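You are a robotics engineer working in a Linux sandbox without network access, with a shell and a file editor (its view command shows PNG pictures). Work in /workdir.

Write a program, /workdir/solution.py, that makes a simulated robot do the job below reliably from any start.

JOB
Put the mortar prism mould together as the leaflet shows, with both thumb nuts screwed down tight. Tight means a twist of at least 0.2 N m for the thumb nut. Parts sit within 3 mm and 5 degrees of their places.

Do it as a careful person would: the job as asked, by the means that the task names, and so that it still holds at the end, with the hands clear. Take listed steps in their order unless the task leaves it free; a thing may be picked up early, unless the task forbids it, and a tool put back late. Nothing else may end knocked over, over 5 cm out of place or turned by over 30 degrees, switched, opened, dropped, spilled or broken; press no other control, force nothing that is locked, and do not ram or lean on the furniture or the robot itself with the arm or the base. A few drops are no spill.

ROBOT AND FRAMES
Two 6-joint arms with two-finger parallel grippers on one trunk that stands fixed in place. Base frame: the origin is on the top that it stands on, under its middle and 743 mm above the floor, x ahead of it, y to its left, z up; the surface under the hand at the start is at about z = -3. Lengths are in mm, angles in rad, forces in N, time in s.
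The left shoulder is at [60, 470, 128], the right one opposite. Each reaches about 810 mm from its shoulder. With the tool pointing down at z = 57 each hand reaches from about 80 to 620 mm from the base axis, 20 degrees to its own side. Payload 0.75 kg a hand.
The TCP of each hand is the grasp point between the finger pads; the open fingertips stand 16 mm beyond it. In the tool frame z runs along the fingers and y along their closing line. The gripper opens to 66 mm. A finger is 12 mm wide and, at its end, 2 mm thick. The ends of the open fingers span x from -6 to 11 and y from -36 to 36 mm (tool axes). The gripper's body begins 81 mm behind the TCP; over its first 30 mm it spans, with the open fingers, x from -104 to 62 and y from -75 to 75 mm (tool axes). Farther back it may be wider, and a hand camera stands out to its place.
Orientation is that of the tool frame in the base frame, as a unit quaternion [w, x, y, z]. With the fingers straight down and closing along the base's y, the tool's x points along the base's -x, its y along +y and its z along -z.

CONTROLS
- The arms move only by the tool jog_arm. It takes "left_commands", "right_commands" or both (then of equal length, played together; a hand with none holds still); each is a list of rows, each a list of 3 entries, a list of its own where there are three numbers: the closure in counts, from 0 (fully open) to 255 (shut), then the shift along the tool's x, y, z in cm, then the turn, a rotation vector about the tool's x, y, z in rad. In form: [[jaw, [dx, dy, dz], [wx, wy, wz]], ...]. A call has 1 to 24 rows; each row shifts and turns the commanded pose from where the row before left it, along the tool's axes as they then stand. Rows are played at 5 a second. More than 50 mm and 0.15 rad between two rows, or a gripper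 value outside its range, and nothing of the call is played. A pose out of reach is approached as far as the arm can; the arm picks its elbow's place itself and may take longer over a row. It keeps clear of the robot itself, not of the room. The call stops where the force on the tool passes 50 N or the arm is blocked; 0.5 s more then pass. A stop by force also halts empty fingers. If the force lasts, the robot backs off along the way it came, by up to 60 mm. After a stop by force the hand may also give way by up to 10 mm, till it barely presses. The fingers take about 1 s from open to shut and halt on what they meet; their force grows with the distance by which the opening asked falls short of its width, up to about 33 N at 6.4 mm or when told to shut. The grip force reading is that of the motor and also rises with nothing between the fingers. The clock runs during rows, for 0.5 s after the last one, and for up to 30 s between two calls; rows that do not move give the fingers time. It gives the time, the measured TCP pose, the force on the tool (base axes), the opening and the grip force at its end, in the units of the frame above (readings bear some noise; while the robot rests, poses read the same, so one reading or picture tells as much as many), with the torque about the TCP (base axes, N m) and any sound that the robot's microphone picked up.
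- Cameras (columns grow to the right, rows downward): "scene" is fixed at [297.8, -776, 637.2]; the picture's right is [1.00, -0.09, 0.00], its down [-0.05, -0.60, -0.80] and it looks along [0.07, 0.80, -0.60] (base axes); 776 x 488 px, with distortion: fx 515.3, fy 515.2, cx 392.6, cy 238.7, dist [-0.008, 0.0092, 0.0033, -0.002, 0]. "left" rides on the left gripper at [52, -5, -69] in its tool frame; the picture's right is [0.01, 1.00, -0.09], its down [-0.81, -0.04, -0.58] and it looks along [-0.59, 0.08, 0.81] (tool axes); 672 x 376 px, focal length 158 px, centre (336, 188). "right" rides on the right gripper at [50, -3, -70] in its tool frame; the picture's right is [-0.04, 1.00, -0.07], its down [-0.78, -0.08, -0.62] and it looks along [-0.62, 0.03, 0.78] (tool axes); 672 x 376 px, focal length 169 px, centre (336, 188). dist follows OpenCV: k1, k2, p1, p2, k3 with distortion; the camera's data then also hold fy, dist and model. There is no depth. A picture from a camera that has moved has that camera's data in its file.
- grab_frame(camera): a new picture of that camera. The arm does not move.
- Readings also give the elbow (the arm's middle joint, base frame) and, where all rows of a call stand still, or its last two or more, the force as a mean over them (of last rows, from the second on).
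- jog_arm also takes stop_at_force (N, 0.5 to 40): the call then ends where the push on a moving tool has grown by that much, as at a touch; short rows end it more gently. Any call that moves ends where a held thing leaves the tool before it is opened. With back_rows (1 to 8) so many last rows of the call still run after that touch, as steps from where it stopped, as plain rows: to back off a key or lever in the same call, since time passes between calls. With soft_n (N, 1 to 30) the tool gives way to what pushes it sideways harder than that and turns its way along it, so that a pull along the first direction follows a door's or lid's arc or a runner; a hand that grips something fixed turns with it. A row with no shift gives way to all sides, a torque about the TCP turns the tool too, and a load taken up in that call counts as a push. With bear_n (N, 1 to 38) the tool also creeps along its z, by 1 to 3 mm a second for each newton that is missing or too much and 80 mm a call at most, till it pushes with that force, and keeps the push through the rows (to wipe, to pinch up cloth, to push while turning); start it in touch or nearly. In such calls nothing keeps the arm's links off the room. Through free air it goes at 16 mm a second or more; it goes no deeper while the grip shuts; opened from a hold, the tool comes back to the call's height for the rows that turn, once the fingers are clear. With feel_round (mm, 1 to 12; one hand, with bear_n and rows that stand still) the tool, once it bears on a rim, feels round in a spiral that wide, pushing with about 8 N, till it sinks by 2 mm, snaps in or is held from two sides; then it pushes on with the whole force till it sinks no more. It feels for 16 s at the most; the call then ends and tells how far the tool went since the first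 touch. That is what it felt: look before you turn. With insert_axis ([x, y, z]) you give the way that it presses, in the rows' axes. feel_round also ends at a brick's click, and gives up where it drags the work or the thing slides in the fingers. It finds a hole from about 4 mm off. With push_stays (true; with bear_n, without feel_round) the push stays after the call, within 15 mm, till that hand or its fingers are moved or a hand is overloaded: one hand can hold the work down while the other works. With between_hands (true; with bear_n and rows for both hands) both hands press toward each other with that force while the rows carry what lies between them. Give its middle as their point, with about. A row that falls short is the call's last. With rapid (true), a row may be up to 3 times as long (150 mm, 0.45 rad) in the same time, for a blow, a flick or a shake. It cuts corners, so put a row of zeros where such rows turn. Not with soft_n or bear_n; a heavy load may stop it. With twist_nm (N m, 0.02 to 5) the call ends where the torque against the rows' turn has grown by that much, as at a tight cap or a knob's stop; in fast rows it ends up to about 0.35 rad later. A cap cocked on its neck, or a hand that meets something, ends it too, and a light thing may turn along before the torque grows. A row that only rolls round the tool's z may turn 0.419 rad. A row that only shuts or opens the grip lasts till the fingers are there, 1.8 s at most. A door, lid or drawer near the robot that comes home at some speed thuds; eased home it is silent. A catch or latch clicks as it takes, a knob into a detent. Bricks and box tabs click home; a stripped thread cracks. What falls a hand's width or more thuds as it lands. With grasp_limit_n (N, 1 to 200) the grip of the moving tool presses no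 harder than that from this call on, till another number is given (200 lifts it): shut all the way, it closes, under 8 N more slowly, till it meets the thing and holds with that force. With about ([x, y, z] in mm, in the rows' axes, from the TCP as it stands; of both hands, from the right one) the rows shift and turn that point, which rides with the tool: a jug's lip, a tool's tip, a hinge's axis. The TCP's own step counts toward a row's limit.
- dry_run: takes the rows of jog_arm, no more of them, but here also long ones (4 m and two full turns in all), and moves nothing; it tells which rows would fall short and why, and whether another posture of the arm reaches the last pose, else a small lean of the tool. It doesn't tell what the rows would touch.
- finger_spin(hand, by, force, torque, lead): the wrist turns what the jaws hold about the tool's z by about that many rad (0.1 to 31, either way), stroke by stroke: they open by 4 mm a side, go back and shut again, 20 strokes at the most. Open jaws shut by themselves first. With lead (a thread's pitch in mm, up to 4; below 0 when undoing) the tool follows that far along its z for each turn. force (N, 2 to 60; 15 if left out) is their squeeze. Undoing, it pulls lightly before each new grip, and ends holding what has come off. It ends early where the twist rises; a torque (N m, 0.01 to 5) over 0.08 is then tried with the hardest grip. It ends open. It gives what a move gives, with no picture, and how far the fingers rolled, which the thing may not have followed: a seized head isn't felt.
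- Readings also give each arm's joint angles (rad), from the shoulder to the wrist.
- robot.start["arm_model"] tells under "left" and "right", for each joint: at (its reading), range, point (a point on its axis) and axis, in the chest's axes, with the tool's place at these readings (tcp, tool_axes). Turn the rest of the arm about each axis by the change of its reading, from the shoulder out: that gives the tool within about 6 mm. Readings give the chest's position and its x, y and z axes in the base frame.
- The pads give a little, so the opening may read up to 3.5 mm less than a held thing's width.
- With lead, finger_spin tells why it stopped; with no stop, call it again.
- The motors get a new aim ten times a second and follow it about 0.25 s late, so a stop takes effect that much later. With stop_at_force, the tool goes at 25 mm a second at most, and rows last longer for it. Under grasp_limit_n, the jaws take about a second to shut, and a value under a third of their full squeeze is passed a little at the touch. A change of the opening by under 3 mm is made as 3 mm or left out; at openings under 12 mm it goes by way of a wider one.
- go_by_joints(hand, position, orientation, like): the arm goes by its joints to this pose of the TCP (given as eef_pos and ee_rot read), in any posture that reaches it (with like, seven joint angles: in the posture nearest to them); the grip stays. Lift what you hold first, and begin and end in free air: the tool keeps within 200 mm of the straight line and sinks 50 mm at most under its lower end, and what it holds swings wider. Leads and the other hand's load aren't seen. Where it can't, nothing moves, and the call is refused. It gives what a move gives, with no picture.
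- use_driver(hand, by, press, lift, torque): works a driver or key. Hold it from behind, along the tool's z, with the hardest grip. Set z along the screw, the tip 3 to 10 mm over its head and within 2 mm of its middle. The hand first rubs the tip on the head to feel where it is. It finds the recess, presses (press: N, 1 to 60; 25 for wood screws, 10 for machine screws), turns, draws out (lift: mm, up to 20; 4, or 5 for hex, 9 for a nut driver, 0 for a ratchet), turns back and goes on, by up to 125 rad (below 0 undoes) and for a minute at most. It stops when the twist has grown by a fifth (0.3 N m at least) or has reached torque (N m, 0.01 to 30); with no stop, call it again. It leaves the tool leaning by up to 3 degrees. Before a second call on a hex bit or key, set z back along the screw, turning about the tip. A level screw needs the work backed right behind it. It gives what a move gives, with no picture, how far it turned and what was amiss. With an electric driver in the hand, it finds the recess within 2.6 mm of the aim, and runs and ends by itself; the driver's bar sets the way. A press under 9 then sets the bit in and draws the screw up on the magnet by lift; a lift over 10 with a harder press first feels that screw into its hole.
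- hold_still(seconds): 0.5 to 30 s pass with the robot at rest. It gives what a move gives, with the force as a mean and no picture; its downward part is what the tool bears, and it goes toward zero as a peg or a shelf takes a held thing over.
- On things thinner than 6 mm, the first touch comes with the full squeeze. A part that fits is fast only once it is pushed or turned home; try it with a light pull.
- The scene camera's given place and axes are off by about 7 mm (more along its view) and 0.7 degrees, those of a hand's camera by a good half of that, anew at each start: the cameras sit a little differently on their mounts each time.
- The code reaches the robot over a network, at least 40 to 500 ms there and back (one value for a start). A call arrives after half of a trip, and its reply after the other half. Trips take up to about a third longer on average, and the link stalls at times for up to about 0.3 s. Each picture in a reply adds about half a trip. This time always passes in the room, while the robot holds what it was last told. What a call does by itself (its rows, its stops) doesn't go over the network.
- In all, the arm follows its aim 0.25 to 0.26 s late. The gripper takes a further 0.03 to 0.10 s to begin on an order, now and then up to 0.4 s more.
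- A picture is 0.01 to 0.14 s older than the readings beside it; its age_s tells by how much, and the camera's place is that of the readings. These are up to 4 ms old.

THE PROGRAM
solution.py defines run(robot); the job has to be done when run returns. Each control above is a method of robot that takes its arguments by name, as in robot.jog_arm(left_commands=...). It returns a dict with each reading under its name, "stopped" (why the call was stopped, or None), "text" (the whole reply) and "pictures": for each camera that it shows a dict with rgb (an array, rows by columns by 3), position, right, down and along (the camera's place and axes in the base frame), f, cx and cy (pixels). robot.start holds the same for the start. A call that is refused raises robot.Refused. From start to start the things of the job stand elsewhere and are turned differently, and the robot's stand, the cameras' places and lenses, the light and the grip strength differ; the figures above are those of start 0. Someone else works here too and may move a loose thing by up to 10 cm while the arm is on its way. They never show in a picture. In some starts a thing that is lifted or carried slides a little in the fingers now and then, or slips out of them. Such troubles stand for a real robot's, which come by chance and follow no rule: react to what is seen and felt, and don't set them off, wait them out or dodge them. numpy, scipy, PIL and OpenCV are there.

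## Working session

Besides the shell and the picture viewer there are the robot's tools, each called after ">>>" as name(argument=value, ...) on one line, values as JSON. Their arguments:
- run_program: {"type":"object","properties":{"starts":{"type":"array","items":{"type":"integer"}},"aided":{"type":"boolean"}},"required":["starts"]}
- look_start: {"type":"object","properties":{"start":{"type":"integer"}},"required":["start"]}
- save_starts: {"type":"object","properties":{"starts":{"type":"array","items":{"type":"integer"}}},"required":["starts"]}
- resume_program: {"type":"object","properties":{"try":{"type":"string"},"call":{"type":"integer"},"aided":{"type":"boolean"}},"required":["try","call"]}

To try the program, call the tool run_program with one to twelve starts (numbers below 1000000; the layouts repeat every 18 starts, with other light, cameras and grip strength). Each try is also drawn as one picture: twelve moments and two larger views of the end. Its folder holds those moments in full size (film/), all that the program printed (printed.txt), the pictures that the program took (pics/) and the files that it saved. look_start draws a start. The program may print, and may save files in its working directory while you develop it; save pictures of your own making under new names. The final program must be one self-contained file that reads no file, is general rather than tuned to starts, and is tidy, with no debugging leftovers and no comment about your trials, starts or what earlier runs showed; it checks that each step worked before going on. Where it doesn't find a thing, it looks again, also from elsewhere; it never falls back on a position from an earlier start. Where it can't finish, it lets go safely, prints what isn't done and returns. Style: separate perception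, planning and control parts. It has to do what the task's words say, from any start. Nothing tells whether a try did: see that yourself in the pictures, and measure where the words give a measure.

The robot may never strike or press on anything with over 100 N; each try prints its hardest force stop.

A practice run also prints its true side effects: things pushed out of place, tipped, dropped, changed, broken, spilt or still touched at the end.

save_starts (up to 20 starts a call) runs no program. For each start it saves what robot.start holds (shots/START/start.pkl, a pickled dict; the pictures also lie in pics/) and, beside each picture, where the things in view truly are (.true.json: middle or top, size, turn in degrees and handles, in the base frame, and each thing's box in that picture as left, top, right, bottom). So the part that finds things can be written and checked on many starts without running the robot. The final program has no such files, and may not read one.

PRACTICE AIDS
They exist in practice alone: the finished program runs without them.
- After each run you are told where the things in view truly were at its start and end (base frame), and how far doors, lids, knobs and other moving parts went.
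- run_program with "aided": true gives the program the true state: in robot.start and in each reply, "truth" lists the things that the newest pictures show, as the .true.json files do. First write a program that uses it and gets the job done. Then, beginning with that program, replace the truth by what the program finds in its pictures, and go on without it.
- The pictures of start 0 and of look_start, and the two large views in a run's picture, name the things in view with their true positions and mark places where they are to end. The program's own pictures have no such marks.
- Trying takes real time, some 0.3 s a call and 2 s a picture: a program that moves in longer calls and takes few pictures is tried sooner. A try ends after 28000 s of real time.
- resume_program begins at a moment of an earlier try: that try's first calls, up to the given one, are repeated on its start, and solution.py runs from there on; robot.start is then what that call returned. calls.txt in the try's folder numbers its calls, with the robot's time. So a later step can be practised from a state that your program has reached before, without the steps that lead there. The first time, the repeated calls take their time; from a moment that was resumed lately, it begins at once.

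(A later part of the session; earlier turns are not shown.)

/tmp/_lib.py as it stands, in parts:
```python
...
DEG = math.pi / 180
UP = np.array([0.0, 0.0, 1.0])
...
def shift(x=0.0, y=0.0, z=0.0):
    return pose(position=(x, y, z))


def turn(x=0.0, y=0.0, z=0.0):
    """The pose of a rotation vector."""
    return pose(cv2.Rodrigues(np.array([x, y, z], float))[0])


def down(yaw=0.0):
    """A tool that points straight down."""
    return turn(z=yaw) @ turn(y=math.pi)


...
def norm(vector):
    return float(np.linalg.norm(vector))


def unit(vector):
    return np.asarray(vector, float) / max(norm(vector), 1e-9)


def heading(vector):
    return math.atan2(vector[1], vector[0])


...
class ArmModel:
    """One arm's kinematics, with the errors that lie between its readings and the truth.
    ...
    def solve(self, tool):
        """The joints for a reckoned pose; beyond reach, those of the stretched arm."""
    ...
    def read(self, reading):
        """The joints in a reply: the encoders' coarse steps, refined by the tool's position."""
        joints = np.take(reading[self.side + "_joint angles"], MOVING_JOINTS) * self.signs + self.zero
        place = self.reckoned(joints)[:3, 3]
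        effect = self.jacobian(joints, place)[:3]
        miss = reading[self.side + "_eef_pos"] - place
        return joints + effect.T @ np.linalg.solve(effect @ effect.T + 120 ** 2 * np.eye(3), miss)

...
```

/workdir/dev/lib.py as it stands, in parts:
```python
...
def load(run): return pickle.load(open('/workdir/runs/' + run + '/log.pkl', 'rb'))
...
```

```bash
cd /workdir/dev; cat src/60_control.py
```

```text
# ======================================================================================
# Control
# ======================================================================================

STIFFNESS = np.array([150, 150, 125, 60, 80, 60])      # N m per rad, about
FRICTION = np.array([0, 1.8, 1.4, 0, 0.2, 0])          # N m, about


class Arm:
    """Moves one arm.

    Its joints are soft and stick, so their aims lead the readings by an amount that is found by
    feedback. Waist, shoulder and elbow stick most; the wrist makes up for their sideways error.
    """

    def __init__(self, robot, side):
        self.robot, self.side = robot, side
        self.model = ArmModel(robot.start, side)
        self.reading = robot.start
        self.aim = self.joints()
        self.wrist_lead = np.zeros(3)
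        self.idle_lead = np.zeros(6)         # at which the joints are slack hereabouts
        self.following = np.full(3, 0.5)     # the share of its last steps that each big joint made
        self.jaw = 0
        self.load = None                     # the part in the hand

    def joints(self):
        return self.model.read(self.reading)

    def tool(self):
        return self.model.tool(self.joints())

    def opening(self):
        return self.reading[self.side + "_gripper_width"]

    def weight(self):
        return WEIGHT[self.load.name] * self.load.size ** 3 if self.load else 0.0

    def friction(self):
        """About what the joints' friction adds to the force reading on the way down, in N."""
        return FRICTION @ np.abs(np.linalg.solve(self.model.jacobian(self.joints(), self.tool()[:3, 3]), (0, 0, 1000, 0, 0, 0)))

    def pressing(self):
        """About how hard the hand and its load bear on what is under them, in N."""
        return self.reading[self.side + "_ft_force"][2] + self.weight() - self.friction()

    def pulling(self):
        return -self.pressing() - 2 * self.friction()

    def picture(self):
        return self.robot.grab_frame(camera=self.side)["pictures"][self.side]

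    def view_of(self, picture):
        """The view of a picture from a place of its own."""
        self.model.forget_drift(0.5)
        return View(self.model, picture, self.opening())

    def look(self):
        return View(self.model, self.picture(), self.opening())

    def play(self, aims):
        """Send the aim through these postures, one row each, or more rows where they lie far apart."""
        rows = []
        for aim in aims:
            for count in itertools.count(1):
                poses = [self.model.reckoned(joints) for joints in np.linspace(self.aim, aim, count + 1)]
                steps = [inverse(a) @ b for a, b in zip(poses, poses[1:])]
                if all(norm(s[:3, 3]) < 45 and norm(rotation_vector(s)) < 0.145 for s in steps):
                    break
            rows += [[self.jaw, (s[:3, 3] / 10).tolist(), rotation_vector(s).tolist()] for s in steps]
            self.aim = np.array(aim)
        for first in range(0, len(rows), 24):
            self.send(rows[first:first + 24])

    def send(self, rows):
        self.reading = self.robot.jog_arm(**{self.side + "_commands": rows})
        if self.reading["stopped"]:
            self.aim, self.idle_lead = self.joints(), np.zeros(6)
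            raise Trouble(f"the {self.side} arm was {self.reading['stopped']}")
        if self.load and self.opening() < 3:
            raise Trouble(f"the {self.load.name} slipped out of the {self.side} hand")

    def roll(self, angle):
        """Turn the wrist alone to this angle. Gives the torque against it at the end, friction included."""
        step = angle - self.aim[5]
        count = math.ceil(abs(step) / 0.4 + 1e-9)
        self.aim[5] = angle
        self.send([[self.jaw, [0, 0, 0], [0, 0, step / count]]] * count)
        return -np.sign(step) * self.tool()[:3, 2] @ self.reading[self.side + "_moment"]

    def choose_opening(self, opening):
        """The fingers go there during the next move."""
        self.jaw = round(255 * (1 - min(opening, FULL_OPENING) / FULL_OPENING))

    def set_opening(self, opening):
        """Move the fingers with the arm relaxed, so that it doesn't spring aside. The wrist's roll stays."""
        self.play([np.r_[(self.joints() + self.idle_lead)[:5], self.aim[5]]])
        self.wrist_lead = self.idle_lead[3:].copy()
        self.choose_opening(opening)
        self.play([self.aim] * 2)

    def sag_lead(self, joints):
        """The lead with which the joints bear the load."""
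        lever = self.model.jacobian(joints, self.model.reckoned(joints)[:3, 3])[2]
        return lever / 1000 * self.weight() / STIFFNESS

    def swing(self, joints):
        """Go to a posture by the joints' shortest way."""
        end = joints + self.sag_lead(joints)
        count = math.ceil(joint_distance(self.aim, end) / (28 if self.load else 40))
        share = (1 - np.cos(np.linspace(0, math.pi, count + 3)[1:])) / 2
        self.play(self.aim + share[:, None] * (end - self.aim))
        self.learn_idle_lead(1.0)
        self.wrist_lead = (self.sag_lead(joints) + 0.7 * self.idle_lead)[3:]
        self.following[:] = 0.5

    def learn_idle_lead(self, share):
        """In free air, the leads lie round the idle ones; those of shoulder and elbow scatter widely."""
        lead = (self.aim - self.joints() - self.sag_lead(self.aim)) * (1, 0.4, 0.4, 1, 1, 1)
        self.idle_lead += share * (lead - self.idle_lead)

    def slide(self, goal, pace=12.0):
        """Take the tool to a pose along a straight line, at about that many mm a row."""
        start, lead = self.tool(), self.aim - self.joints()
        count = math.ceil(max(norm(difference(goal, start)[:3]), 1) / pace)
        self.play([self.model.joints_for(between(start, goal, (k + 1) / count)) + lead for k in range(count)])

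    def nudge(self, miss, point, rise=0.0, stir=0.0):
        """One step of feedback that makes up for the miss at a point, and goes up or down by the rise.

        With stir, the wrist also takes the point round a circle that wide and twists a little.
        """
        before = self.joints()
        effect = self.model.jacobian(np.maximum(before, (-4, -4, 0.25, -4, 0.2, -4)), point)
        sideways = effect[[0, 1, 5]]
        correction, travel = np.linalg.solve(effect, np.c_[miss, (0, 0, rise, 0, 0, 0)]).T[:, :3]
        slack = np.array([0.003, 0.002, 0.003])
        step = travel + 0.7 * (correction - correction.clip(-slack, slack))
        step += (1 - self.following) * step.clip((-0.002, -0.004, -0.002), (0.002, 0.004, 0.002))
        expected = self.following * step
        wrist = before[3:] + np.linalg.solve(sideways[:, 3:], miss[[0, 1, 5]] - sideways[:, :3] @ expected)
        aim = np.r_[self.aim[:3] + step, wrist + self.wrist_lead]
        angle = np.arange(14 if stir else 0) * math.pi / 5
        circle = stir * np.array([np.cos(angle), np.sin(angle), 0.012 * np.sin(1.5 * angle)])
        self.play([aim + np.r_[0, 0, 0, turns] for turns in np.linalg.solve(sideways[:, 3:], circle).T] + [aim])
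        after = self.joints()
        self.wrist_lead = (self.wrist_lead + (0.8, 0.45, 0.9) * (wrist - after[3:])).clip(-0.05, 0.05)
        made = ((after - before)[:3] * step + 1e-6 * self.following) / (step ** 2 + 1e-6)
        self.following += 0.6 * (made.clip(0, 1) - self.following)
        say('       nudge', fmt(miss), 'rise %.1f stir %.1f' % (rise, stir), 'z %.1f' % self.tool()[2, 3], 'press %.1f' % self.pressing(), self.following.round(1), ((self.aim - after) * 1e3).round())  # DEV

    def miss(self, goal, frame):
        """For a frame that rides with the tool: its height over its goal, its other miss, and its place."""
        now = self.tool() @ frame
        miss = difference(goal, now)
        return -miss[2], miss * (1, 1, 0, 1, 1, 1), now[:3, 3]

    def settle(self, goal, frame=np.eye(4), across=0.8, within=1.5):
        """Nudge till the frame lies at its goal, or rests on something. Gives the height left."""
        behind = 0.0
        for _ in range(22):
            height, miss, point = self.miss(goal, frame)
            there = abs(height) < within or (height > 0 and behind > 6 and self.pressing() > 4)
            if there and (np.abs(miss) < pose_spread(across, 1, 1.5 * DEG, 1.0 * DEG * across)).all():
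                break
            if height > 0 and self.pressing() > 12:
                break
            rise = 0.0 if there else float(np.clip(-0.65 * height, -14, 14))
            self.nudge(miss, point, rise)
            self.learn_idle_lead(0.25)
            behind = max(0.0, 0.8 * behind - rise - (height - self.miss(goal, frame)[0]))
        return self.miss(goal, frame)[0]

    def lift(self, rise, frame=np.eye(4)):
        """Go straight up out of a seat, without dragging on it while the joints take the load."""
        goal = shift(z=rise) @ self.tool() @ frame
        self.following[:] = 0
        for _ in range(25):
            height, miss, point = self.miss(goal, frame)
            if height > 0:
                return
            if self.pulling() > 15:
                break
            self.nudge(miss, point, 5.0)
        raise Trouble(f"the {self.side} hand doesn't come up")

    def insert(self, seat, frame, entry, home, depth=math.inf, guided=False):
        """Lower a frame into its seat, till it rests less than the home height over it. Gives the height left.

        It waits to be in line before the height of the entry, stirs gently where it hangs, and goes
        no further than the depth below the entry. Where it is guided, it lets the seat lead it.
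        """
        behind, stirs, waits = 0.0, 0, 0
        for _ in range(80):
            height, miss, point = self.miss(seat, frame)
            resting = behind > 4 and self.pressing() > 0.5 * self.weight() + 2
            if (resting and height < home) or stirs > 8 or height < entry - depth:
                break
            off = norm(miss[:2]) + 50 * abs(miss[5])
            step, stir = (min(8.0, max(2.0, 0.5 * (height - entry - 3))) if height > entry - 3 else 3.5), 0.0
            if entry and entry < height < entry + 2 + 2 * off and off > 0.8 + 0.06 * waits and not resting:
                step, waits = 0.0, waits + 1
            elif resting:
                stirs += 1
                step, stir = 1.0 * (self.pressing() < self.weight() + 5), 0.9 + 0.25 * stirs
            if height < entry - 4:
                miss[:2] -= miss[:2].clip(-0.5, 0.5)
            say('     ins h %.1f behind %.1f' % (height, behind))  # DEV
            self.nudge(miss * (not guided), point, -step, stir)
            sunk = height - self.miss(seat, frame)[0]
            behind = max(0.0, 0.9 * behind + step - sunk) if not stir else 5.0 * (sunk < 1)
            stirs *= sunk < 2.5
        return self.miss(seat, frame)[0]

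    def bear_down(self):
        """Press lightly on what the fingers hold."""
        for _ in range(4):
            if self.pressing() < 1:
                self.nudge(np.zeros(6), self.tool()[:3, 3], -2.0)
```

```bash
cd /workdir/dev; cat src/70_job.py
```

```text
# ======================================================================================
# The job
# ======================================================================================

MOST_TROUBLES = 25
HOME = 3.2           # the height over its seat below which a plate or divider that rests is in it
TIGHT = 0.26         # N m beyond the wrist's friction


def is_tight(torques):
    """The readings scatter: it takes two that are high enough, or one that is well so."""
    return sum(int(torque > TIGHT) + int(torque > 1.3 * TIGHT) for torque in torques) > 1


class Job:
    def __init__(self, robot):
        self.robot = robot  # DEV
        self.arms = {side: Arm(robot, side) for side in ("left", "right")}
        self.scene = Scene()
        self.planner = Planner(self.scene, {side: arm.model for side, arm in self.arms.items()})
        self.arm = self.arms["left"]         # the one at work
        self.move = None                     # by which it holds its load
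        self.misses = 0                      # how often that load didn't go in
        self.finger_sightings = []

    # ---- getting about

    def travel(self, arm, joints):
        for posture in self.planner.path(arm.model, arm.joints(), joints, arm.opening(), arm.load):
            arm.swing(posture)
            say('       swung', arm.side, posture, fmt(six(arm.tool())))  # DEV

    def park(self, arm):
        joints = arm.model.solve(shift(290, math.copysign(540, arm.model.shoulder[1]), 210) @ down())
        if joint_distance(arm.joints(), joints) > 40:
            self.travel(arm, joints)

    def use(self, side):
        """Get the other arm out of the way of this one."""
        for arm in self.arms.values():
            if arm.side != side:
                self.park(arm)
        self.arm = self.arms[side]
        return self.arm

    def over(self, tool):
        return shift(z=self.planner.headroom(self.arm.model, tool)) @ tool

    def hover(self, tool):
        self.arm.model.forget_drift()
        self.travel(self.arm, self.arm.model.joints_for(self.over(tool)))

    def rise(self, carefully):
        top = self.over(self.arm.tool())
        self.arm.lift(carefully)
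        self.arm.slide(top)

    # ---- looking

    def picture_of(self, target, height, yaw):
        """A picture of a place by the arm at work, in a list that is empty if it can't get there."""
        joints = self.planner.viewpoint(self.arm.model, np.array(target, float), height, yaw)
        if joints is None:
            return []
        if not self.arm.load:
            self.arm.choose_opening(FULL_OPENING)
        self.travel(self.arm, joints)
        return [self.arm.picture()]

    def views_of(self, target, height, yaws):
        """Look at a place with the arm that holds something, or else the nearer one."""
        if not self.arm.load and abs(target[1]) > 40:
            self.use("left" if target[1] > 0 else "right")
        return [self.arm.view_of(picture) for yaw in yaws for picture in self.picture_of(target, height, yaw)]

    def survey(self, variation):
        """Look over the whole bench with both hands; find the arms' errors and all things."""
        scene, pictures = self.scene, defaultdict(list)
        for (side, sign), (x, y, height, yaw) in itertools.product((("left", 1), ("right", -1)), SURVEY):
            pictures[self.use(side)] += self.picture_of((x, sign * y, 0), height + 30 * abs(variation), sign * yaw + variation / 2)
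        self.finger_sightings = self.finger_sightings or [fit_mount(arm.model, pictures[arm], arm.opening()) for arm in pictures]
        views = [arm.view_of(picture) for arm in pictures for picture in pictures[arm]]
        scene.establish(views, self.finger_sightings)
        self.hunt(views, np.mean([part.middle() for part in scene.parts if not part.held] or [(300, 0, 0)], 0))

    def hunt(self, views, about):
        """Look for missing parts from ever more places, till all are found."""
        scene = self.scene
        for radius in (200, 300, 450, 800):
            if not scene.missing() or scene.base not in scene.parts:
                return
            for yaws in ((-1.5, 0.1), (0.8, -0.8), (-0.1, 1.5)):
                views += self.views_of(scene.least_seen(views, about), 210, yaws)
            self.search(views, about, radius)
        if scene.missing():
            scene.parts = [part for part in scene.parts if part.held]
            raise Trouble("a part isn't to be found")

    def search(self, views, about, radius):
        scene = self.scene
        scene.review(views)
        if scene.base in scene.parts and scene.missing():
            for names, tumbled in (((PLATE, DIVIDER), False), ((PLATE, DIVIDER), True), ((NUT,), True)):
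                scene.search(views, names, tumbled, partial(near_on_bench, about, radius))
            scene.review(views)
        for view in views[-4:]: note('around', view, scene)  # DEV

    def look_around(self, about, height=225):
        """Bring what is known up to date round a place."""
        about = np.r_[about[:2], 10]
        views = self.views_of(about, height, (-2.3, -0.8, 0.4, 1.9))
        self.search(views, about, 220)
        self.hunt(views, about)

    def see_load(self):
        """Look how the load lies in the hand now."""
        view, part = self.arm.look(), self.arm.load
        part.place(self.arm.model, part.pose(), SUNK if part.name == DIVIDER else IN_HAND)
        mark = self.scene.refit([view], part)
        note('load', view, self.scene, '%.2f' % mark, fmt(part.error.value), self.arm.opening())  # DEV
        return view

    def take_bearings(self, views):
        """Find how the hand stands to the mould."""
        base = self.scene.base
        base.place(base.parent, base.local(), PLAY[BASE])
        mark = self.scene.refit(views, base)
        note('bearings', views[-1], self.scene, '%.2f' % mark, fmt(base.error.value), fmt(self.arm.model.drift.value))  # DEV
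        if mark < 0.3:
            raise Trouble("the base isn't where it was")

    # ---- handling

    def reach(self, move):
        """Bring the open fingers round a part, looking at it on the way."""
        arm, part, views = self.use(move.side), move.part, []
        arm.choose_opening(approach_opening(part))
        self.hover(part.pose() @ move.grasp)
        for height, across, within in ((34, 3.0, 4.0), (0, 0.9, 1.5)):
            views.append(arm.look())
            if part.fitted:
                self.take_bearings(views)
            mark = self.scene.refit(views, part)
            note('pick', views[-1], self.scene, '%.2f' % mark, fmt(part.error.value), fmt(arm.model.drift.value))  # DEV
            if mark < SEEN:
                raise Trouble(f"the {part.name} isn't where it was")
            if arm.settle(shift(z=height) @ part.pose() @ move.grasp, across=across, within=within) > 7:
                raise Trouble(f"the fingers don't get down to the {part.name}")

    def grip(self, part):
        self.arm.set_opening(0)
        if abs(self.arm.opening() - GRIP_WIDTH[part.name] * part.size) > 3.5:
            raise Trouble(f"the fingers missed the {part.name}")

    def pick(self, move):
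        self.reach(move)
        self.grip(move.part)
        say('   closed', self.arm.opening(), GRIP_WIDTH[move.part.name] * move.part.size, fmt(difference(move.part.pose() @ move.grasp, self.arm.tool())))  # DEV
        offset = difference(inverse(self.arm.tool()) @ move.part.pose() @ move.grasp, np.eye(4))
        move.part.place(self.arm.model, twist(offset * (1, 0, 1, 0, 1, 0)) @ inverse(move.grasp), IN_HAND)
        self.arm.load, self.move, self.misses = move.part, move, 0
        self.rise(16 if move.part.name == DIVIDER else 8)
        self.see_load()

    def lower(self, place):
        """Tells whether the load came to rest in the place."""
        home = HOME if place.entry and self.arm.load.name == PLATE else 10.0
        return self.arm.insert(place_pose(place), self.arm.load.pose(), place.entry, home) < home

    def lower_into_grooves(self, place):
        """An end that catches tips the divider in the fingers. That isn't felt, so the camera looks for it."""
        arm, part = self.arm, self.arm.load
        for depth in (4, 10, math.inf):
            left = arm.insert(place_pose(place), part.pose(), place.entry, HOME, depth, guided=depth > 10)
            if left < HOME:
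                return True
            pitch = self.scene.tipping(arm.look(), part)
            if abs(pitch) > 1.5 * DEG:
                part.place(arm.model, part.pose() @ shift(math.copysign(2.2, pitch * part.pose()[0, 0])), SUNK)
                return False
            if left > place.entry - depth:
                return False

    def put(self, place):
        """Lower the load into a place, and keep hold of it."""
        arm, part = self.arm, self.arm.load
        grooved = bool(part.name == DIVIDER and place.entry)
        self.hover(place_pose(place) @ inverse(part.pose()))
        for heights in [(22, 8)] + [(8,)] * (5 if grooved else 1):
            views = []
            for height in heights:
                arm.settle(shift(z=place.entry + height) @ place_pose(place), part.pose(), across=2.0, within=0.3 * height)
                views.append(self.see_load())
                if place.parent is self.scene.base:
                    self.take_bearings(views)
            if self.lower_into_grooves(place) if grooved else self.lower(place):
                say('   inserted %.1f' % arm.miss(place_pose(place), part.pose())[0])  # DEV
                return
            say('   not inserted %.1f' % arm.miss(place_pose(place), part.pose())[0])  # DEV
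            arm.lift(place_pose(place)[2, 3] + place.entry + 6 - carry(arm.tool(), part.outline())[:, 2].min(), part.pose())
        self.misses += 1 + grooved
        raise Trouble(f"the {part.name} doesn't go into its place")

    def release(self, place):
        """Count the load as standing in a place from now on."""
        part, self.arm.load = self.arm.load, None
        height = (self.arm.tool() @ part.pose() - place_pose(place))[2, 3] * (part.name == NUT and place.entry > 0)
        part.place(place.parent, shift(z=height) @ place.local, FLAT)
        self.scene.register(part)

    def let_go(self, part):
        """Open the fingers, rise, and see that the part stays where it is."""
        scene, seat = self.scene, part.seat
        self.arm.set_opening(approach_opening(part))
        self.rise(6)
        view = self.arm.look()
        if part.fitted:
            part.place(part.parent, part.local(), SEATED)
            self.take_bearings([view])
        mark = agreement([view], part, scene.parts) if part.fitted else scene.refit([view], part)
        say('   left %.2f' % mark, fmt(part.error.value), truth_of(self, part))  # DEV
        scene.register(part)
        if mark < SEEN or part.seat != seat:
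            raise Trouble(f"the {part.name} didn't stay where it was put")

    def turn_nut(self, start, end, stride, friction):
        """One stroke. It ends where the nut holds against it, and then gives the torques of the last strides."""
        torques = []
        for angle in np.linspace(start, end, 1 + math.ceil((end - start) / stride))[1:]:
            torque = self.arm.roll(angle) - friction
            say('     turn %.1f torque %.2f' % (angle, torque), self.arm.reading[self.arm.side + '_eef_pos'], self.arm.reading[self.arm.side + '_ft_force'], self.arm.opening())  # DEV
            torques = (torques + [torque]) * bool(torque > TIGHT / 2)
            if len(torques) > 2 or is_tight(torques):
                break
        return torques

    def screw(self, nut):
        """Turn the nut between the fingers down its stud, stroke by stroke, till it is tight.

        Near the end the strides are short, since pads that slip for long walk off the head.
        """
        arm, seat = self.arm, seats(self.scene.base, NUT)[nut.seat]
        start, end = self.planner.stroke(arm.model, arm.joints(), nut)
        attitude = pose(arm.model.tool(np.r_[arm.joints()[:5], start])[:3, :3])
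        say('   stroke', start, end, 'tilt %.1f' % (180 - lean(attitude) / DEG))  # DEV
        frictions, unseen, stalls = [], math.inf, 0
        for turned in np.arange(0, 12 * 2 * math.pi, end - start):
            arm.set_opening(approach_opening(nut) - 5)
            frictions.append(arm.roll(start))
            if unseen > 4:
                self.take_bearings([arm.look()])
                unseen = 0.0
                say('     height %.1f' % height_over(nut, seat), truth_of(self, nut))  # DEV
            height = np.clip(height_over(nut, seat), 0, 8)
            head = carry(place_pose(seat), (0, 0, height + nut.size * (NUT_TOP + HEAD_BOTTOM) / 2))
            arm.settle(shift(*head) @ attitude, shift(z=9 - 0.7 * height), across=0.7)
            self.grip(nut)
            if turned < 10:
                arm.bear_down()
            torques = self.turn_nut(start, end, 3.0 if height > 3.5 and turned < 20 else 0.25, np.median(frictions))
            unseen, stalls = unseen + end - start, (stalls + 1) * bool(torques)
            if height < 4 and (is_tight(torques) or stalls > 4):
                nut.tight = True
                return
            if stalls > 4:
                break
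        raise Trouble("the thumb nut doesn't get tight")

    # ---- the order of the work

    def fetch(self, name):
        """Pick up that loose part of this name which has the easiest way to a seat."""
        planner, goals = self.planner, self.scene.free_seats(name)
        _, moves = min((planner.route(part, planner.holds(part, Place(part.parent, part.local(), 0)), goals)
                        for part in self.scene.loose(name)), key=lambda route: route[0])
        if not moves:
            raise Trouble(f"no hand can bring a {name} to its place")
        say('ROUTE', name, self.robot.n, moves[0].part.middle(), [(m.side, m.kind, place_pose(m.place)[:3, 3].round()) for m in moves])  # DEV
        self.pick(moves[0])

    def deliver(self, direct=True):
        """Take the load to its seat, or to a stop on the way there."""
        side, kind, part, grasp, _ = self.move
        slip = part.pose() @ grasp
        direct = direct and self.misses < 2 and norm(slip[:3, 3]) < 18 and norm(rotation_vector(slip)) < 15 * DEG
        _, moves = self.planner.route(part, {(side, kind): (0.0, grasp)}, self.scene.free_seats(part.name), direct)
        if not moves:
            raise Trouble(f"there is no place for the {part.name}")
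        say('DELIVER', part.name, self.robot.n, [(m.side, m.kind, place_pose(m.place)[:3, 3].round()) for m in moves])  # DEV
        self.put(moves[0].place)
        self.release(moves[0].place)
        if part.name == NUT and part.fitted:
            self.screw(part)
        self.let_go(part)

    def tighten(self, nut):
        holds = self.planner.holds(nut, Place(nut.parent, nut.local(), STUD_TOP))
        if not holds:
            raise Trouble("no hand can reach the thumb nut")
        key = min(holds, key=lambda key: holds[key][0])
        self.reach(Move(*key, nut, holds[key][1], None))
        self.screw(nut)
        self.let_go(nut)

    def slack_nuts(self):
        return [nut for nut in self.scene.named(NUT) if nut.fitted and not nut.tight]

    def undone(self):
        """The parts that aren't yet as the leaflet shows, in its order."""
        return [name for name, count in KIT.items()
                for _ in range(count - sum(part.fitted and (part.tight or name != NUT) for part in self.scene.named(name)))]

    def step(self):
        if self.arm.load:
            self.deliver()
        elif self.undone()[0] == NUT and self.slack_nuts():
            self.tighten(self.slack_nuts()[0])
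        else:
            self.fetch(self.undone()[0])

    def back_off(self):
        """After trouble, get the hand clear. Gives the place where it was."""
        arm, place = self.arm, self.arm.tool()[:3, 3]
        load, arm.load = arm.load, None
        arm.play([arm.joints() + arm.idle_lead] * 5)
        if load and abs(arm.opening() - GRIP_WIDTH[load.name] * load.size) < 4:
            arm.load = load
        elif load:
            self.scene.parts.remove(load)
        if not arm.load and arm.jaw == 255 and arm.opening() > 3:
            arm.set_opening(arm.opening() + 12)
        if place[2] < 110:
            self.rise(6)
        return place

    def work(self):
        """Go on step by step, and look again after each trouble. Tells whether the job is done."""
        troubles, shaken = 0, False
        for _ in range(200):
            try:
                if shaken and self.scene.base in self.scene.parts:
                    self.look_around(self.back_off())
                shaken = False
                save(self, 'step')  # DEV
                if self.scene.base not in self.scene.parts:
                    self.survey(math.sin(2.0 * troubles))
                    report(self)  # DEV
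                elif self.undone():
                    self.step()
                else:
                    self.look_around(self.scene.base.middle(), 250)
                    if not self.undone():
                        return True
            except Trouble as trouble:
                print(f"Trouble: {trouble}.")
                say('TROUBLE', self.robot.n, trouble); report(self)  # DEV
                troubles, shaken = troubles + 1, True
                if troubles > MOST_TROUBLES:
                    break
        return False

    def stand_back(self):
        """Set down what is still held, and take both hands away."""
        steps = [self.back_off] + [partial(self.deliver, False)] * bool(self.arm.load)
        for step in steps + [partial(self.park, arm) for arm in self.arms.values()]:
            try:
                step()
            except Trouble as trouble:
                print(f"Trouble: {trouble}.")


def run(robot):
    job = Job(robot)
    done = job.work()
    job.stand_back()
    print("The mould is put together." if done else "Not done: " + ", ".join(job.undone() or ["the last check"]) + ".")
```

```bash
cd /workdir/dev; cat devhooks.py devrun.py brief.sh mv.py tr.py lib.py | head -330; ls ../runs | tail -8
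```

```text
# ---- development only ----
import pickle, time, builtins
np.set_printoptions(suppress=True, linewidth=200, precision=2)
_out = open('out.txt', 'w')
def say(*a):
    builtins.print(*a, file=_out, flush=True)
def fmt(six):
    return '[' + ' '.join('%.1f' % v for v in six[:3]) + ' | ' + ' '.join('%.2f' % (v / DEG) for v in six[3:]) + ']'
def six(T): return np.r_[T[:3, 3], rotation_vector(T)]
def draw(view, parts, name=None, z=2):
    im = cv2.resize(np.ascontiguousarray(view.rgb[:, :, ::-1]).astype(np.uint8), None, fx=z, fy=z, interpolation=cv2.INTER_CUBIC)
    for part in parts:
        if part.held and part.parent is not view.model: continue
        _, px, n, tr = view.visible_edges(part, parts)
        if not len(px): continue
        o, c = view.find_edges(px, n, 2.5, part.shape.brass)
        for u, ok in zip(px, (abs(o) < .8) & (c > .3)):
            cv2.circle(im, tuple((((u + .5) * z - .5) * 16).round().astype(int)), 12, (0, 255, 0) if ok else (0, 0, 255), -1, cv2.LINE_AA, 4)
    if name: cv2.imwrite(name + '.jpg', im, [cv2.IMWRITE_JPEG_QUALITY, 90])
    return im
class Spy:
    def __init__(s, robot): s._r = robot; s.start = robot.start; s.Refused = robot.Refused; s.n = 0; s.log = []; s.t = 0; s.last = robot.start
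    def __getattr__(s, name):
        def call(**k):
            r = getattr(s._r, name)(**k); s.n += 1; s.last = r; s.t = r.get('t', s.t); s.log.append((name, k, r))
            extra = [l for l in r['text'].split('\n') if not l.startswith(('left_', 'right_', 'chest', 't:', 'taken', 'right joints', 'left joints', 'truth'))]
            if r['stopped'] or extra: say('   #%d' % s.n, name, r['stopped'], extra)
            return r
        return call
    def dump(s): pickle.dump((s.start, s.log), open('log.pkl', 'wb'))
_count = itertools.count()
def note(tag, view, scene, *a):
    n = next(_count); say('  [%03d]' % n, tag, *a); draw(view, scene.parts, 'v%03d_%s' % (n, tag))
def _truth(job):
    if 'truth' not in job.robot.start: return []
    return job.robot.grab_frame(camera='scene').get('truth', [])
def truth_of(job, part):
    T = [t for t in job.robot.last.get('truth', []) if t['name'].endswith(part.name)]
    if not T: return ''
    t = min(T, key=lambda t: norm(part.middle() - t['centre'])); return (t['centre'], t['yaw'], t['tilt'])
def report(job):
    for t in _truth(job):
        ps = [p for p in job.scene.parts if t['name'].endswith(p.name) and not p.held]
        d = min([norm(carry(p.matrix(), {BASE: (0, 0, 2), PLATE: (-8.6, 0, 20)}.get(p.name, p.shape.middle)) - t['centre']) for p in ps] + [999])
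        if d > 11 and t['name'] != 'leaflet': say('   truth differs %.0f' % d, t['name'], t['centre'], t['yaw'], t['tilt'])
class _P(pickle.Pickler):
    def persistent_id(s, o):
        if isinstance(o, type) and globals().get(o.__name__) is o and o.__module__ == Job.__module__: return o.__name__
        if isinstance(o, Spy): return 'robot'
        if isinstance(o, Shape):
            for k, v in SHAPES.items():
                if v is o: return 'shape:' + k
def save(job, tag):
    fs = job.finger_sightings; job.finger_sightings = []
    with open('job_%04d.pkl' % job.robot.n, 'wb') as f: _P(f).dump(job)
    job.finger_sightings = fs; say('SAVED', job.robot.n, 't=%.0f' % job.robot.t, 'real %.0f' % (time.time() - _t0))
def restore(path, robot):
    class U(pickle.Unpickler):
        def persistent_load(s, k): return robot if k == 'robot' else SHAPES[k[6:]] if k.startswith('shape:') else globals()[k]
    return U(open(path, 'rb')).load()
_t0 = time.time(); RESUME = '/workdir/runs/017_start2/job_0647.pkl'; MOST_TROUBLES = 8
def run(robot):
    robot = Spy(robot); resume = robot.start['t'] > 1
    try:
        job = restore(RESUME, robot) if resume else Job(robot)
        if resume: robot.n = int(RESUME[-8:-4])
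        done = job.work(); job.stand_back()
        say('END', done, job.undone(), robot.n, robot.t, 'real %.0f' % (time.time() - _t0)); print('END', done, job.undone())
    except Exception:
        import traceback; say(traceback.format_exc()); raise
    finally: robot.dump()
#!/bin/bash
# brief.sh RUN [pattern]
grep -E "${2:-ROUTE|TROUBLE|inserted|closed|   left |END|differs|Error|height|stopped|sound|heard}" /workdir/runs/$1/out.txt | cut -c1-${3:-170}
import sys,glob,cv2,numpy as np
R='/workdir/runs/'+sys.argv[1]+'/'
ims=[cv2.imread(glob.glob(R+'v%03d*'%int(i))[0]) for i in sys.argv[2:]]
if len(ims)>1:
    ims+=[ims[0]*0]*(len(ims)%2); im=cv2.resize(np.vstack([np.hstack(ims[i:i+2]) for i in range(0,len(ims),2)]),None,fx=.7,fy=.7,interpolation=cv2.INTER_AREA)
else: im=ims[0]
cv2.imwrite('/tmp/a.png',im)
exec(open('/workdir/dev/lib.py').read())
st,log=load(sys.argv[1]); name=sys.argv[2]; a,b=int(sys.argv[3]),int(sys.argv[4])
M={s:ArmModel(st,s) for s in ('left','right')}; B=None
for i in range(0,min(b,len(log))):
    n,k,r=log[i]
    B=next((t for t in r.get('truth',[]) if 'base' in t['name']),B)
    if i<a: continue
    if n=='grab_frame': print(i+1,'look'); continue
    side='left' if 'left_commands' in k else 'right'
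    T=[t for t in r.get('truth',[]) if name in t['name']]; p=np.array(r[side+'_eef_pos'])
    t=min(T,key=lambda t:norm(p-t['centre'])) if T else None
    F=inverse(shift(*B['centre'][:2])@turn(z=B['yaw']*DEG)) if len(sys.argv)>5 else np.eye(4)
    print(i+1,len(k[side+'_commands']),carry(F,p),'Fz',r[side+'_ft_force'][2],'q',(M[side].read(r)[[1,2,4]]*1e3).round().astype(int),r[side+'_gripper_width'],*((carry(F,t['centre']).round().astype(int),t['yaw'],t['tilt']) if t else ''))
import glob, pickle, sys, os
_src = ''.join(open(f).read() for f in sorted(glob.glob('/workdir/dev/src/*.py')))
exec(compile(_src, '/tmp/_lib.py', 'exec')); open('/tmp/_lib.py', 'w').write(_src)
np.set_printoptions(suppress=True, linewidth=220, precision=1)
_h = open('/workdir/dev/devhooks.py').read().replace("open('out.txt', 'w')", "sys.stdout"); exec(_h)
def load(run): return pickle.load(open('/workdir/runs/' + run + '/log.pkl', 'rb'))
class Replay:
    Refused = KeyError
    def __init__(s, run): s.start, s.log = load(run); s.n = 0; s.last = s.start
    def __getattr__(s, name):
        def call(**k):
            if name == 'grab_frame':
                while s.log[s.n][0] != name: s.n += 1
            elif s.log[s.n][0] != name: return s.last
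            s.last = s.log[s.n][2]; s.n += 1; return s.last
        return call
def restore(run, n, robot=None):
    class U(pickle.Unpickler):
        def persistent_load(s, k): return robot if k == 'robot' else SHAPES[k[6:]] if k.startswith('shape:') else globals()[k]
    return U(open('/workdir/runs/%s/job_%04d.pkl' % (run, n), 'rb')).load()
def views_in(job, log, a, b):
    out = []
    for i in range(a, min(b, len(log))):
        n, k, r = log[i]
        if n == 'grab_frame' and k['camera'] != 'scene':
            side = k['camera']; m = job.arms[side].model; m.forget_drift(0.5)
            op = next(log[j][2][side + '_gripper_width'] for j in range(i, -1, -1) if side + '_gripper_width' in log[j][2])
            v = View(m, r['pictures'][side], op); v.n = i + 1; out.append(v)
    return out
def sheet(views, parts, crop=None, z=2):
    ims = [draw(v, parts, z=z) for v in views]
    if crop: ims = [im[crop[1] * z:crop[3] * z, crop[0] * z:crop[2] * z] for im in ims]
    ims += [ims[0] * 0] * (len(ims) % 2 * (len(ims) > 1))
    im = np.vstack([np.hstack(ims[i:i + 2]) for i in range(0, len(ims), 2)])
    f = min(1, 1800 / im.shape[1]); cv2.imwrite('/tmp/a.png', cv2.resize(im, None, fx=f, fy=f, interpolation=cv2.INTER_AREA))
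018_start2
019_start2
020_start2
021_start2
022_start2
022_start3
022_start7
022_start9
```

```bash
cd /workdir/dev; ./brief.sh 022_start3 | cut -c1-200 | head -150
```

```text
ROUTE end plate 86 [ 360.77 -417.57   19.42] [('right', (1, 0), array([261.,  24.,  13.]))]
   closed 11.2 11.54096884598484 [0.4 -2.1 0.1 | 0.15 0.09 -0.08]
   inserted 0.2
   left 0.91 [0.8 -0.3 -0.1 | -0.38 -0.37 0.09] ([264.0, 20.0, 36.0], 169.0, 0)
ROUTE end plate 139 [ 359.68 -224.96   18.77] [('right', (1, 20), array([493., -23.,  13.]))]
   closed 11.2 11.54096884598484 [-1.0 -0.6 -1.0 | -0.45 -0.04 0.33]
   inserted 0.3
   left 0.91 [0.9 -0.6 -0.2 | 0.30 0.35 -0.31] ([476.0, -20.0, 36.0], -11.0, 0)
ROUTE thumb nut 188 [541.88 382.37  19.63] [('left', 52, array([221., 156.,  -1.])), ('left', 0, array([261.,  23.,  18.]))]
   closed 27.4 28.457183455853034 [-0.3 0.2 1.0 | -0.01 0.33 -0.08]
   inserted 8.4
   left 0.31 [7.3 16.6 0.1 | -0.02 0.00 -0.00] ([186.0, 148.0, 13.0], -46.0, 86)
TROUBLE 233 the thumb nut didn't stay where it was put
   truth differs 51 thumb nut [186.0, 148.0, 13.0] -46.0 86
ROUTE end plate 243 [281.79  13.03  35.19] [('left', (1, 10), array([259.,  20.,  13.]))]
   closed 11.2 11.54096884598484 [-0.1 0.0 -0.5 | -0.21 -0.09 0.03]
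   inserted -0.7
   left 0.87 [0.5 -0.4 0.6 | -0.38 -0.37 0.19] ([264.0, 21.0, 36.0], 169.0, 0)
ROUTE thumb nut 304 [192.02 144.82  18.1 ] [('left', -60, array([125.,  93.,  -1.])), ('left', 0, array([262.,  18.,  18.]))]
   closed 27.1 28.457183455853034 [0.3 0.5 0.6 | 0.14 -0.31 0.36]
   inserted -2.2
   left 0.74 [1.5 0.0 -0.0 | -0.03 -0.01 -0.00] ([119.0, 99.0, 27.0], -105.0, 0)
ROUTE thumb nut 348 [126.54  93.16  25.98] [('left', 0, array([262.,  18.,  18.]))]
   closed 27.1 28.457183455853034 [-0.9 1.6 -0.7 | 0.63 0.25 -0.43]
   inserted 6.1
     height 6.1 ([256.0, 22.0, 54.0], -157.0, 0)
     height 4.6 ([256.0, 22.0, 53.0], -124.0, 0)
     height 3.7 ([256.0, 22.0, 52.0], -91.0, 0)
     height 2.5 ([256.0, 22.0, 51.0], -57.0, 0)
     height 1.3 ([256.0, 22.0, 50.0], -24.0, 0)
     height 0.1 ([256.0, 22.0, 48.0], 10.0, 0)
   left 0.83 [0.5 -0.1 -0.5 | -1.06 -0.20 0.01] ([256.0, 22.0, 48.0], -137.0, 0)
ROUTE thumb nut 533 [508.64 272.88  20.01] [('left', -90, array([ 93., -66.,  10.])), ('right', -45, array([ 263., -164.,   -1.])), ('right', 20, array([493., -25.,  18.]
   closed 27.4 28.457183455853034 [-0.9 0.2 0.6 | 0.28 -0.02 0.15]
   inserted 0.7
   left 0.74 [1.4 5.1 1.7 | 3.30 5.26 -0.88] ([114.0, -72.0, 13.0], 70.0, 85)
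ROUTE thumb nut 579 [117.55 -75.3   13.54] [('right', -52, array([ 428., -290.,   -1.])), ('right', 20, array([493., -25.,  18.]))]
   closed 27.3 28.457183455853034 [-1.0 -0.1 0.8 | 0.52 0.18 0.43]
   inserted -4.2
   left 0.78 [-2.1 2.3 -0.3 | -0.03 0.06 0.00] ([423.0, -288.0, 27.0], 116.0, 0)
ROUTE thumb nut 637 [ 426.38 -287.97   25.71] [('right', 20, array([493., -25.,  18.]))]
   closed 27.4 28.457183455853034 [-1.4 -0.2 -0.8 | -0.14 0.74 0.25]
   inserted 8.3
     height 9.1 ([484.0, -22.0, 54.0], -152.0, 0)
TROUBLE 748 the thumb nut doesn't get tight
     height 7.2 ([484.0, -22.0, 54.0], 65.0, 0)
TROUBLE 848 the thumb nut doesn't get tight
     height 4.6 ([484.0, -22.0, 53.0], -140.0, 0)
TROUBLE 965 the thumb nut doesn't get tight
     height 3.4 ([484.0, -22.0, 52.0], 10.0, 0)
   left 0.78 [0.2 -0.2 0.4 | 0.07 0.54 -0.02] ([484.0, -22.0, 52.0], -63.0, 0)
ROUTE divider 1059 [317.41 344.68  33.39] [('left', (0, 10), array([390.,  79.,  13.]))]
   closed 10.2 10.539697576241863 [0.2 -0.0 0.1 | 0.62 0.14 -0.07]
   inserted -0.7
   left 0.66 [1.6 -0.2 -5.5 | 0.16 -0.18 0.27] ([384.0, 78.0, 36.0], 169.0, 0)
TROUBLE 1119 the divider didn't stay where it was put
ROUTE divider 1129 [321.38 297.26  31.66] [('left', (0, 10), array([380.,  26.,  13.]))]
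   closed 10.2 10.539697576241863 [0.8 -0.4 1.6 | 0.18 -0.30 0.17]
   inserted 0.3
   left 0.66 [0.5 -0.7 -4.9 | 0.22 0.32 0.06] ([374.0, 27.0, 36.0], 169.0, 0)
TROUBLE 1183 the divider didn't stay where it was put
   truth differs 13 mould divider [384.0, 78.0, 36.0] 169.0 0
ROUTE divider 1193 [393.98  80.71  27.85] [('left', (0, 10), array([391.,  80.,  13.]))]
   closed 10.2 10.539697576241863 [0.8 0.6 -0.2 | -0.12 -0.16 0.32]
   not inserted 27.1
   not inserted 30.5
   not inserted 31.9
   inserted -3.7
   left 0.66 [-1.5 -1.2 -7.0 | 0.35 1.48 0.68] ([384.0, 78.0, 36.0], 169.0, 0)
TROUBLE 1329 the divider didn't stay where it was put
   truth differs 14 mould divider [384.0, 78.0, 36.0] 169.0 0
   truth differs 13 mould divider [374.0, 26.0, 36.0] 169.0 0
ROUTE divider 1339 [395.32  77.97  26.91] [('left', (0, 10), array([390.,  78.,  13.]))]
   closed 10.2 10.539697576241863 [2.2 0.3 1.9 | -0.10 -0.31 0.24]
   not inserted 30.7
   not inserted 31.0
   not inserted 31.2
   inserted -3.2
   left 0.75 [-2.3 -0.3 -7.2 | 0.23 1.75 0.22] ([384.0, 78.0, 36.0], 169.0, 0)
TROUBLE 1477 the divider didn't stay where it was put
   truth differs 13 mould divider [384.0, 78.0, 36.0] 169.0 0
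   truth differs 15 mould divider [374.0, 26.0, 36.0] 169.0 0
ROUTE divider 1487 [393.5   78.5   26.96] [('left', (0, 10), array([390.,  78.,  14.]))]
   closed 10.2 10.539697576241863 [-0.6 0.8 2.9 | 0.65 0.11 0.24]
   inserted -0.5
   left 0.67 [1.0 -0.2 -5.3 | 0.20 -0.51 0.33] ([385.0, 78.0, 36.0], 169.0, 0)
TROUBLE 1548 the divider didn't stay where it was put
   truth differs 17 mould divider [374.0, 26.0, 36.0] 169.0 0
END False ['divider', 'divider', 'divider', 'divider'] 1552 1828.9 real 2545
```

```bash
cd /workdir/dev; awk '/^ROUTE thumb nut 637/,/^ROUTE divider 1059/' ../runs/022_start3/out.txt | grep -E "stroke|turn |height|TROUBLE|inserted" | cut -c1-150 | head -130; cat ../runs/022_start3/printed.txt | tail -30 | cut -c1-250; ls ../runs/022_start3 | grep -v -E "^v|^job" 
```

```text
   inserted 8.3
   stroke -2.85433 -2.2737883050847456 tilt 24.7
     height 9.1 ([484.0, -22.0, 54.0], -152.0, 0)
     turn -2.3 torque 0.43 [487.6, -27.0, 77.6] [1.3, 0.8, 5.7] 27.3
     turn -2.3 torque 0.36 [484.8, -27.5, 75.4] [-2.8, -2.0, 3.3] 27.6
     turn -2.3 torque 0.32 [485.6, -27.4, 73.9] [0.5, 0.3, 4.6] 27.4
     turn -2.3 torque 0.37 [486.1, -27.3, 76.9] [6.7, 7.2, 7.8] 27.4
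     turn -2.3 torque 0.49 [485.2, -27.3, 76.3] [1.8, 3.0, 1.7] 27.6
TROUBLE 748 the thumb nut doesn't get tight
   stroke -2.85433 -2.080274406779661 tilt 20.1
     height 7.2 ([484.0, -22.0, 54.0], 65.0, 0)
     turn -2.1 torque 0.29 [484.7, -27.2, 73.9] [1.2, 2.5, 2.3] 27.6
     turn -2.1 torque 0.30 [486.4, -27.5, 75.7] [-0.2, 0.2, 1.1] 27.6
     turn -2.1 torque 0.32 [486.4, -27.4, 78.4] [3.7, 4.7, -0.4] 28.1
     turn -2.1 torque 0.35 [486.4, -27.4, 77.5] [-3.0, -4.3, 0.3] 28.1
     turn -2.1 torque 0.35 [487.1, -27.8, 76.9] [0.2, 1.7, 4.2] 27.6
TROUBLE 848 the thumb nut doesn't get tight
   stroke -2.85433 -2.080274406779661 tilt 18.6
     height 4.6 ([484.0, -22.0, 53.0], -140.0, 0)
     turn -2.1 torque 0.26 [486.2, -27.2, 73.4] [-8.7, -10.0, -0.3] 27.4
     turn -2.1 torque 0.23 [485.9, -27.4, 75.4] [-2.4, -2.4, -0.3] 27.8
     turn -2.1 torque 0.23 [485.5, -27.1, 73.1] [5.5, 6.0, 3.5] 27.6
     turn -2.1 torque 0.22 [485.5, -27.2, 73.0] [3.9, 4.6, 1.0] 27.6
     turn -2.1 torque 0.30 [487.5, -27.5, 75.9] [0.4, 0.3, 4.5] 27.8
TROUBLE 965 the thumb nut doesn't get tight
   stroke -2.85433 -2.080274406779661 tilt 19.8
     height 3.4 ([484.0, -22.0, 52.0], 10.0, 0)
     turn -2.7 torque 0.15 [484.8, -26.5, 76.1] [-5.3, -5.6, 2.2] 27.6
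     turn -2.5 torque 0.23 [485.1, -26.8, 75.1] [1.5, 2.3, 3.8] 27.4
     turn -2.3 torque 0.30 [485.1, -27.1, 74.5] [1.2, 0.8, 3.1] 27.6
     turn -2.7 torque 0.11 [485.3, -26.3, 78.3] [0.2, 0.1, 3.8] 27.4
     turn -2.5 torque 0.20 [485.4, -27.0, 77.3] [6.7, 7.5, 7.5] 27.4
     turn -2.3 torque 0.33 [485.4, -27.1, 76.6] [6.7, 8.5, 7.9] 27.6
     turn -2.1 torque 0.29 [485.2, -27.4, 75.7] [4.7, 5.9, 4.3] 27.8
Trouble: the thumb nut didn't stay where it was put.
Trouble: the thumb nut doesn't get tight.
Trouble: the thumb nut doesn't get tight.
Trouble: the thumb nut doesn't get tight.
Trouble: the divider didn't stay where it was put.
Trouble: the divider didn't stay where it was put.
Trouble: the divider didn't stay where it was put.
Trouble: the divider didn't stay where it was put.
Trouble: the divider didn't stay where it was put.
END False ['divider', 'divider', 'divider', 'divider']
calls.txt
film
film.png
log.pkl
out.txt
pics
printed.txt
solution.py
```

```bash
cd /workdir/dev; ls ../shots | head -30 | tr '\n' ' '; cat > t2.py <<'E'
exec(open('lib.py').read())
import json
for s in range(18):
    st=pickle.load(open(f'../shots/{s}/start.pkl','rb'))
    T=json.load(open(glob.glob(f'../shots/{s}/pics/*scene*.true.json')[0]))
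    T=T if isinstance(T,list) else T.get('things',T)
    b=[t for t in T if 'base' in t['name']][0]
    sc=max(b['size'][:2])/280
    M={k:ArmModel(st,k) for k in('left','right')}
    out=[]
    for sg in(-1,1):
        p=np.array(b['centre'][:2])+sg*111.9*sc*np.array([math.cos(b['yaw']*DEG),math.sin(b['yaw']*DEG)])
        m=M['left' if p[1]>0 else 'right']; o=unit(np.r_[p-m.shoulder[:2],0]); z=-3+(14+5+44.5)*sc+9+3
        need=[]
        for el in (0.15,0.25,0.4):
          for t in range(0,60):
            tool=shift(*p,z)@turn(*np.cross(o,UP)*t*DEG)@down(heading(o))
            if m.solve(tool)[2]>el: break
          need.append(t)
        out.append((p.round(),round(norm(p-m.shoulder[:2])),need))
    print(s,round(sc,3),b['yaw'],out)
print(m.lengths,m.limits)
E
python3 t2.py
```

```text
0 1 10 11 12 13 14 15 16 17 2 3 4 5 6 7 8 9 0 0.954 -178.0 [(array([456.,  58.]), 571, [0, 0, 0]), (array([242.,  50.]), 458, [0, 0, 0])]
1 1.039 -176.0 [(array([ 481., -110.]), 554, [0, 0, 0]), (array([ 249., -126.]), 392, [0, 0, 0])]
2 0.989 8.0 [(array([165.,  19.]), 463, [0, 0, 0]), (array([385.,  49.]), 531, [0, 0, 0])]
3 1.05 169.0 [(array([485., -22.]), 617, [9, 10, 12]), (array([255.,  22.]), 488, [0, 0, 0])]
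4 0.929 -173.0 [(array([331.,  52.]), 499, [0, 0, 0]), (array([125.,  26.]), 448, [0, 0, 0])]
5 1.05 85.0 [(array([ 233., -123.]), 388, [0, 0, 0]), (array([253., 111.]), 407, [0, 0, 0])]
6 0.954 -20.0 [(array([289.,  11.]), 512, [0, 0, 0]), (array([489., -61.]), 592, [2, 3, 5])]
7 0.95 -38.0 [(array([260.,  26.]), 487, [0, 0, 0]), (array([ 428., -104.]), 518, [0, 0, 0])]
8 0.996 -37.0 [(array([221.,   5.]), 492, [0, 0, 0]), (array([ 399., -129.]), 481, [0, 0, 0])]
9 1.075 85.0 [(array([ 304., -218.]), 351, [0, 0, 0]), (array([324.,  22.]), 520, [0, 0, 0])]
10 1.011 178.0 [(array([404.,  -4.]), 579, [0, 0, 1]), (array([178.,   4.]), 481, [0, 0, 0])]
11 0.95 -92.0 [(array([167.,  79.]), 405, [0, 0, 0]), (array([ 159., -133.]), 351, [0, 0, 0])]
12 1.036 -87.0 [(array([402., -44.]), 546, [0, 0, 0]), (array([ 414., -276.]), 404, [0, 0, 0])]
13 1.039 90.0 [(array([ 356., -234.]), 378, [0, 0, 0]), (array([356.,  -2.]), 554, [0, 0, 0])]
14 0.929 77.0 [(array([204., -83.]), 413, [0, 0, 0]), (array([250., 119.]), 399, [0, 0, 0])]
15 0.968 97.0 [(array([ 207., -191.]), 315, [0, 0, 0]), (array([181.,  23.]), 463, [0, 0, 0])]
16 0.996 -169.0 [(array([334.,  85.]), 473, [0, 0, 0]), (array([116.,  43.]), 431, [0, 0, 0])]
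17 0.95 -39.0 [(array([265.,  90.]), 432, [0, 0, 0]), (array([431., -44.]), 565, [0, 0, 0])]
(305.79959123582887, 300.05034577550475, 199.66244013334108) [[-3.05  3.05]
 [-1.62  1.42]
 [-0.16  2.91]
 [-3.05  3.05]
 [-1.83  2.2 ]
 [-3.05  3.05]]
```

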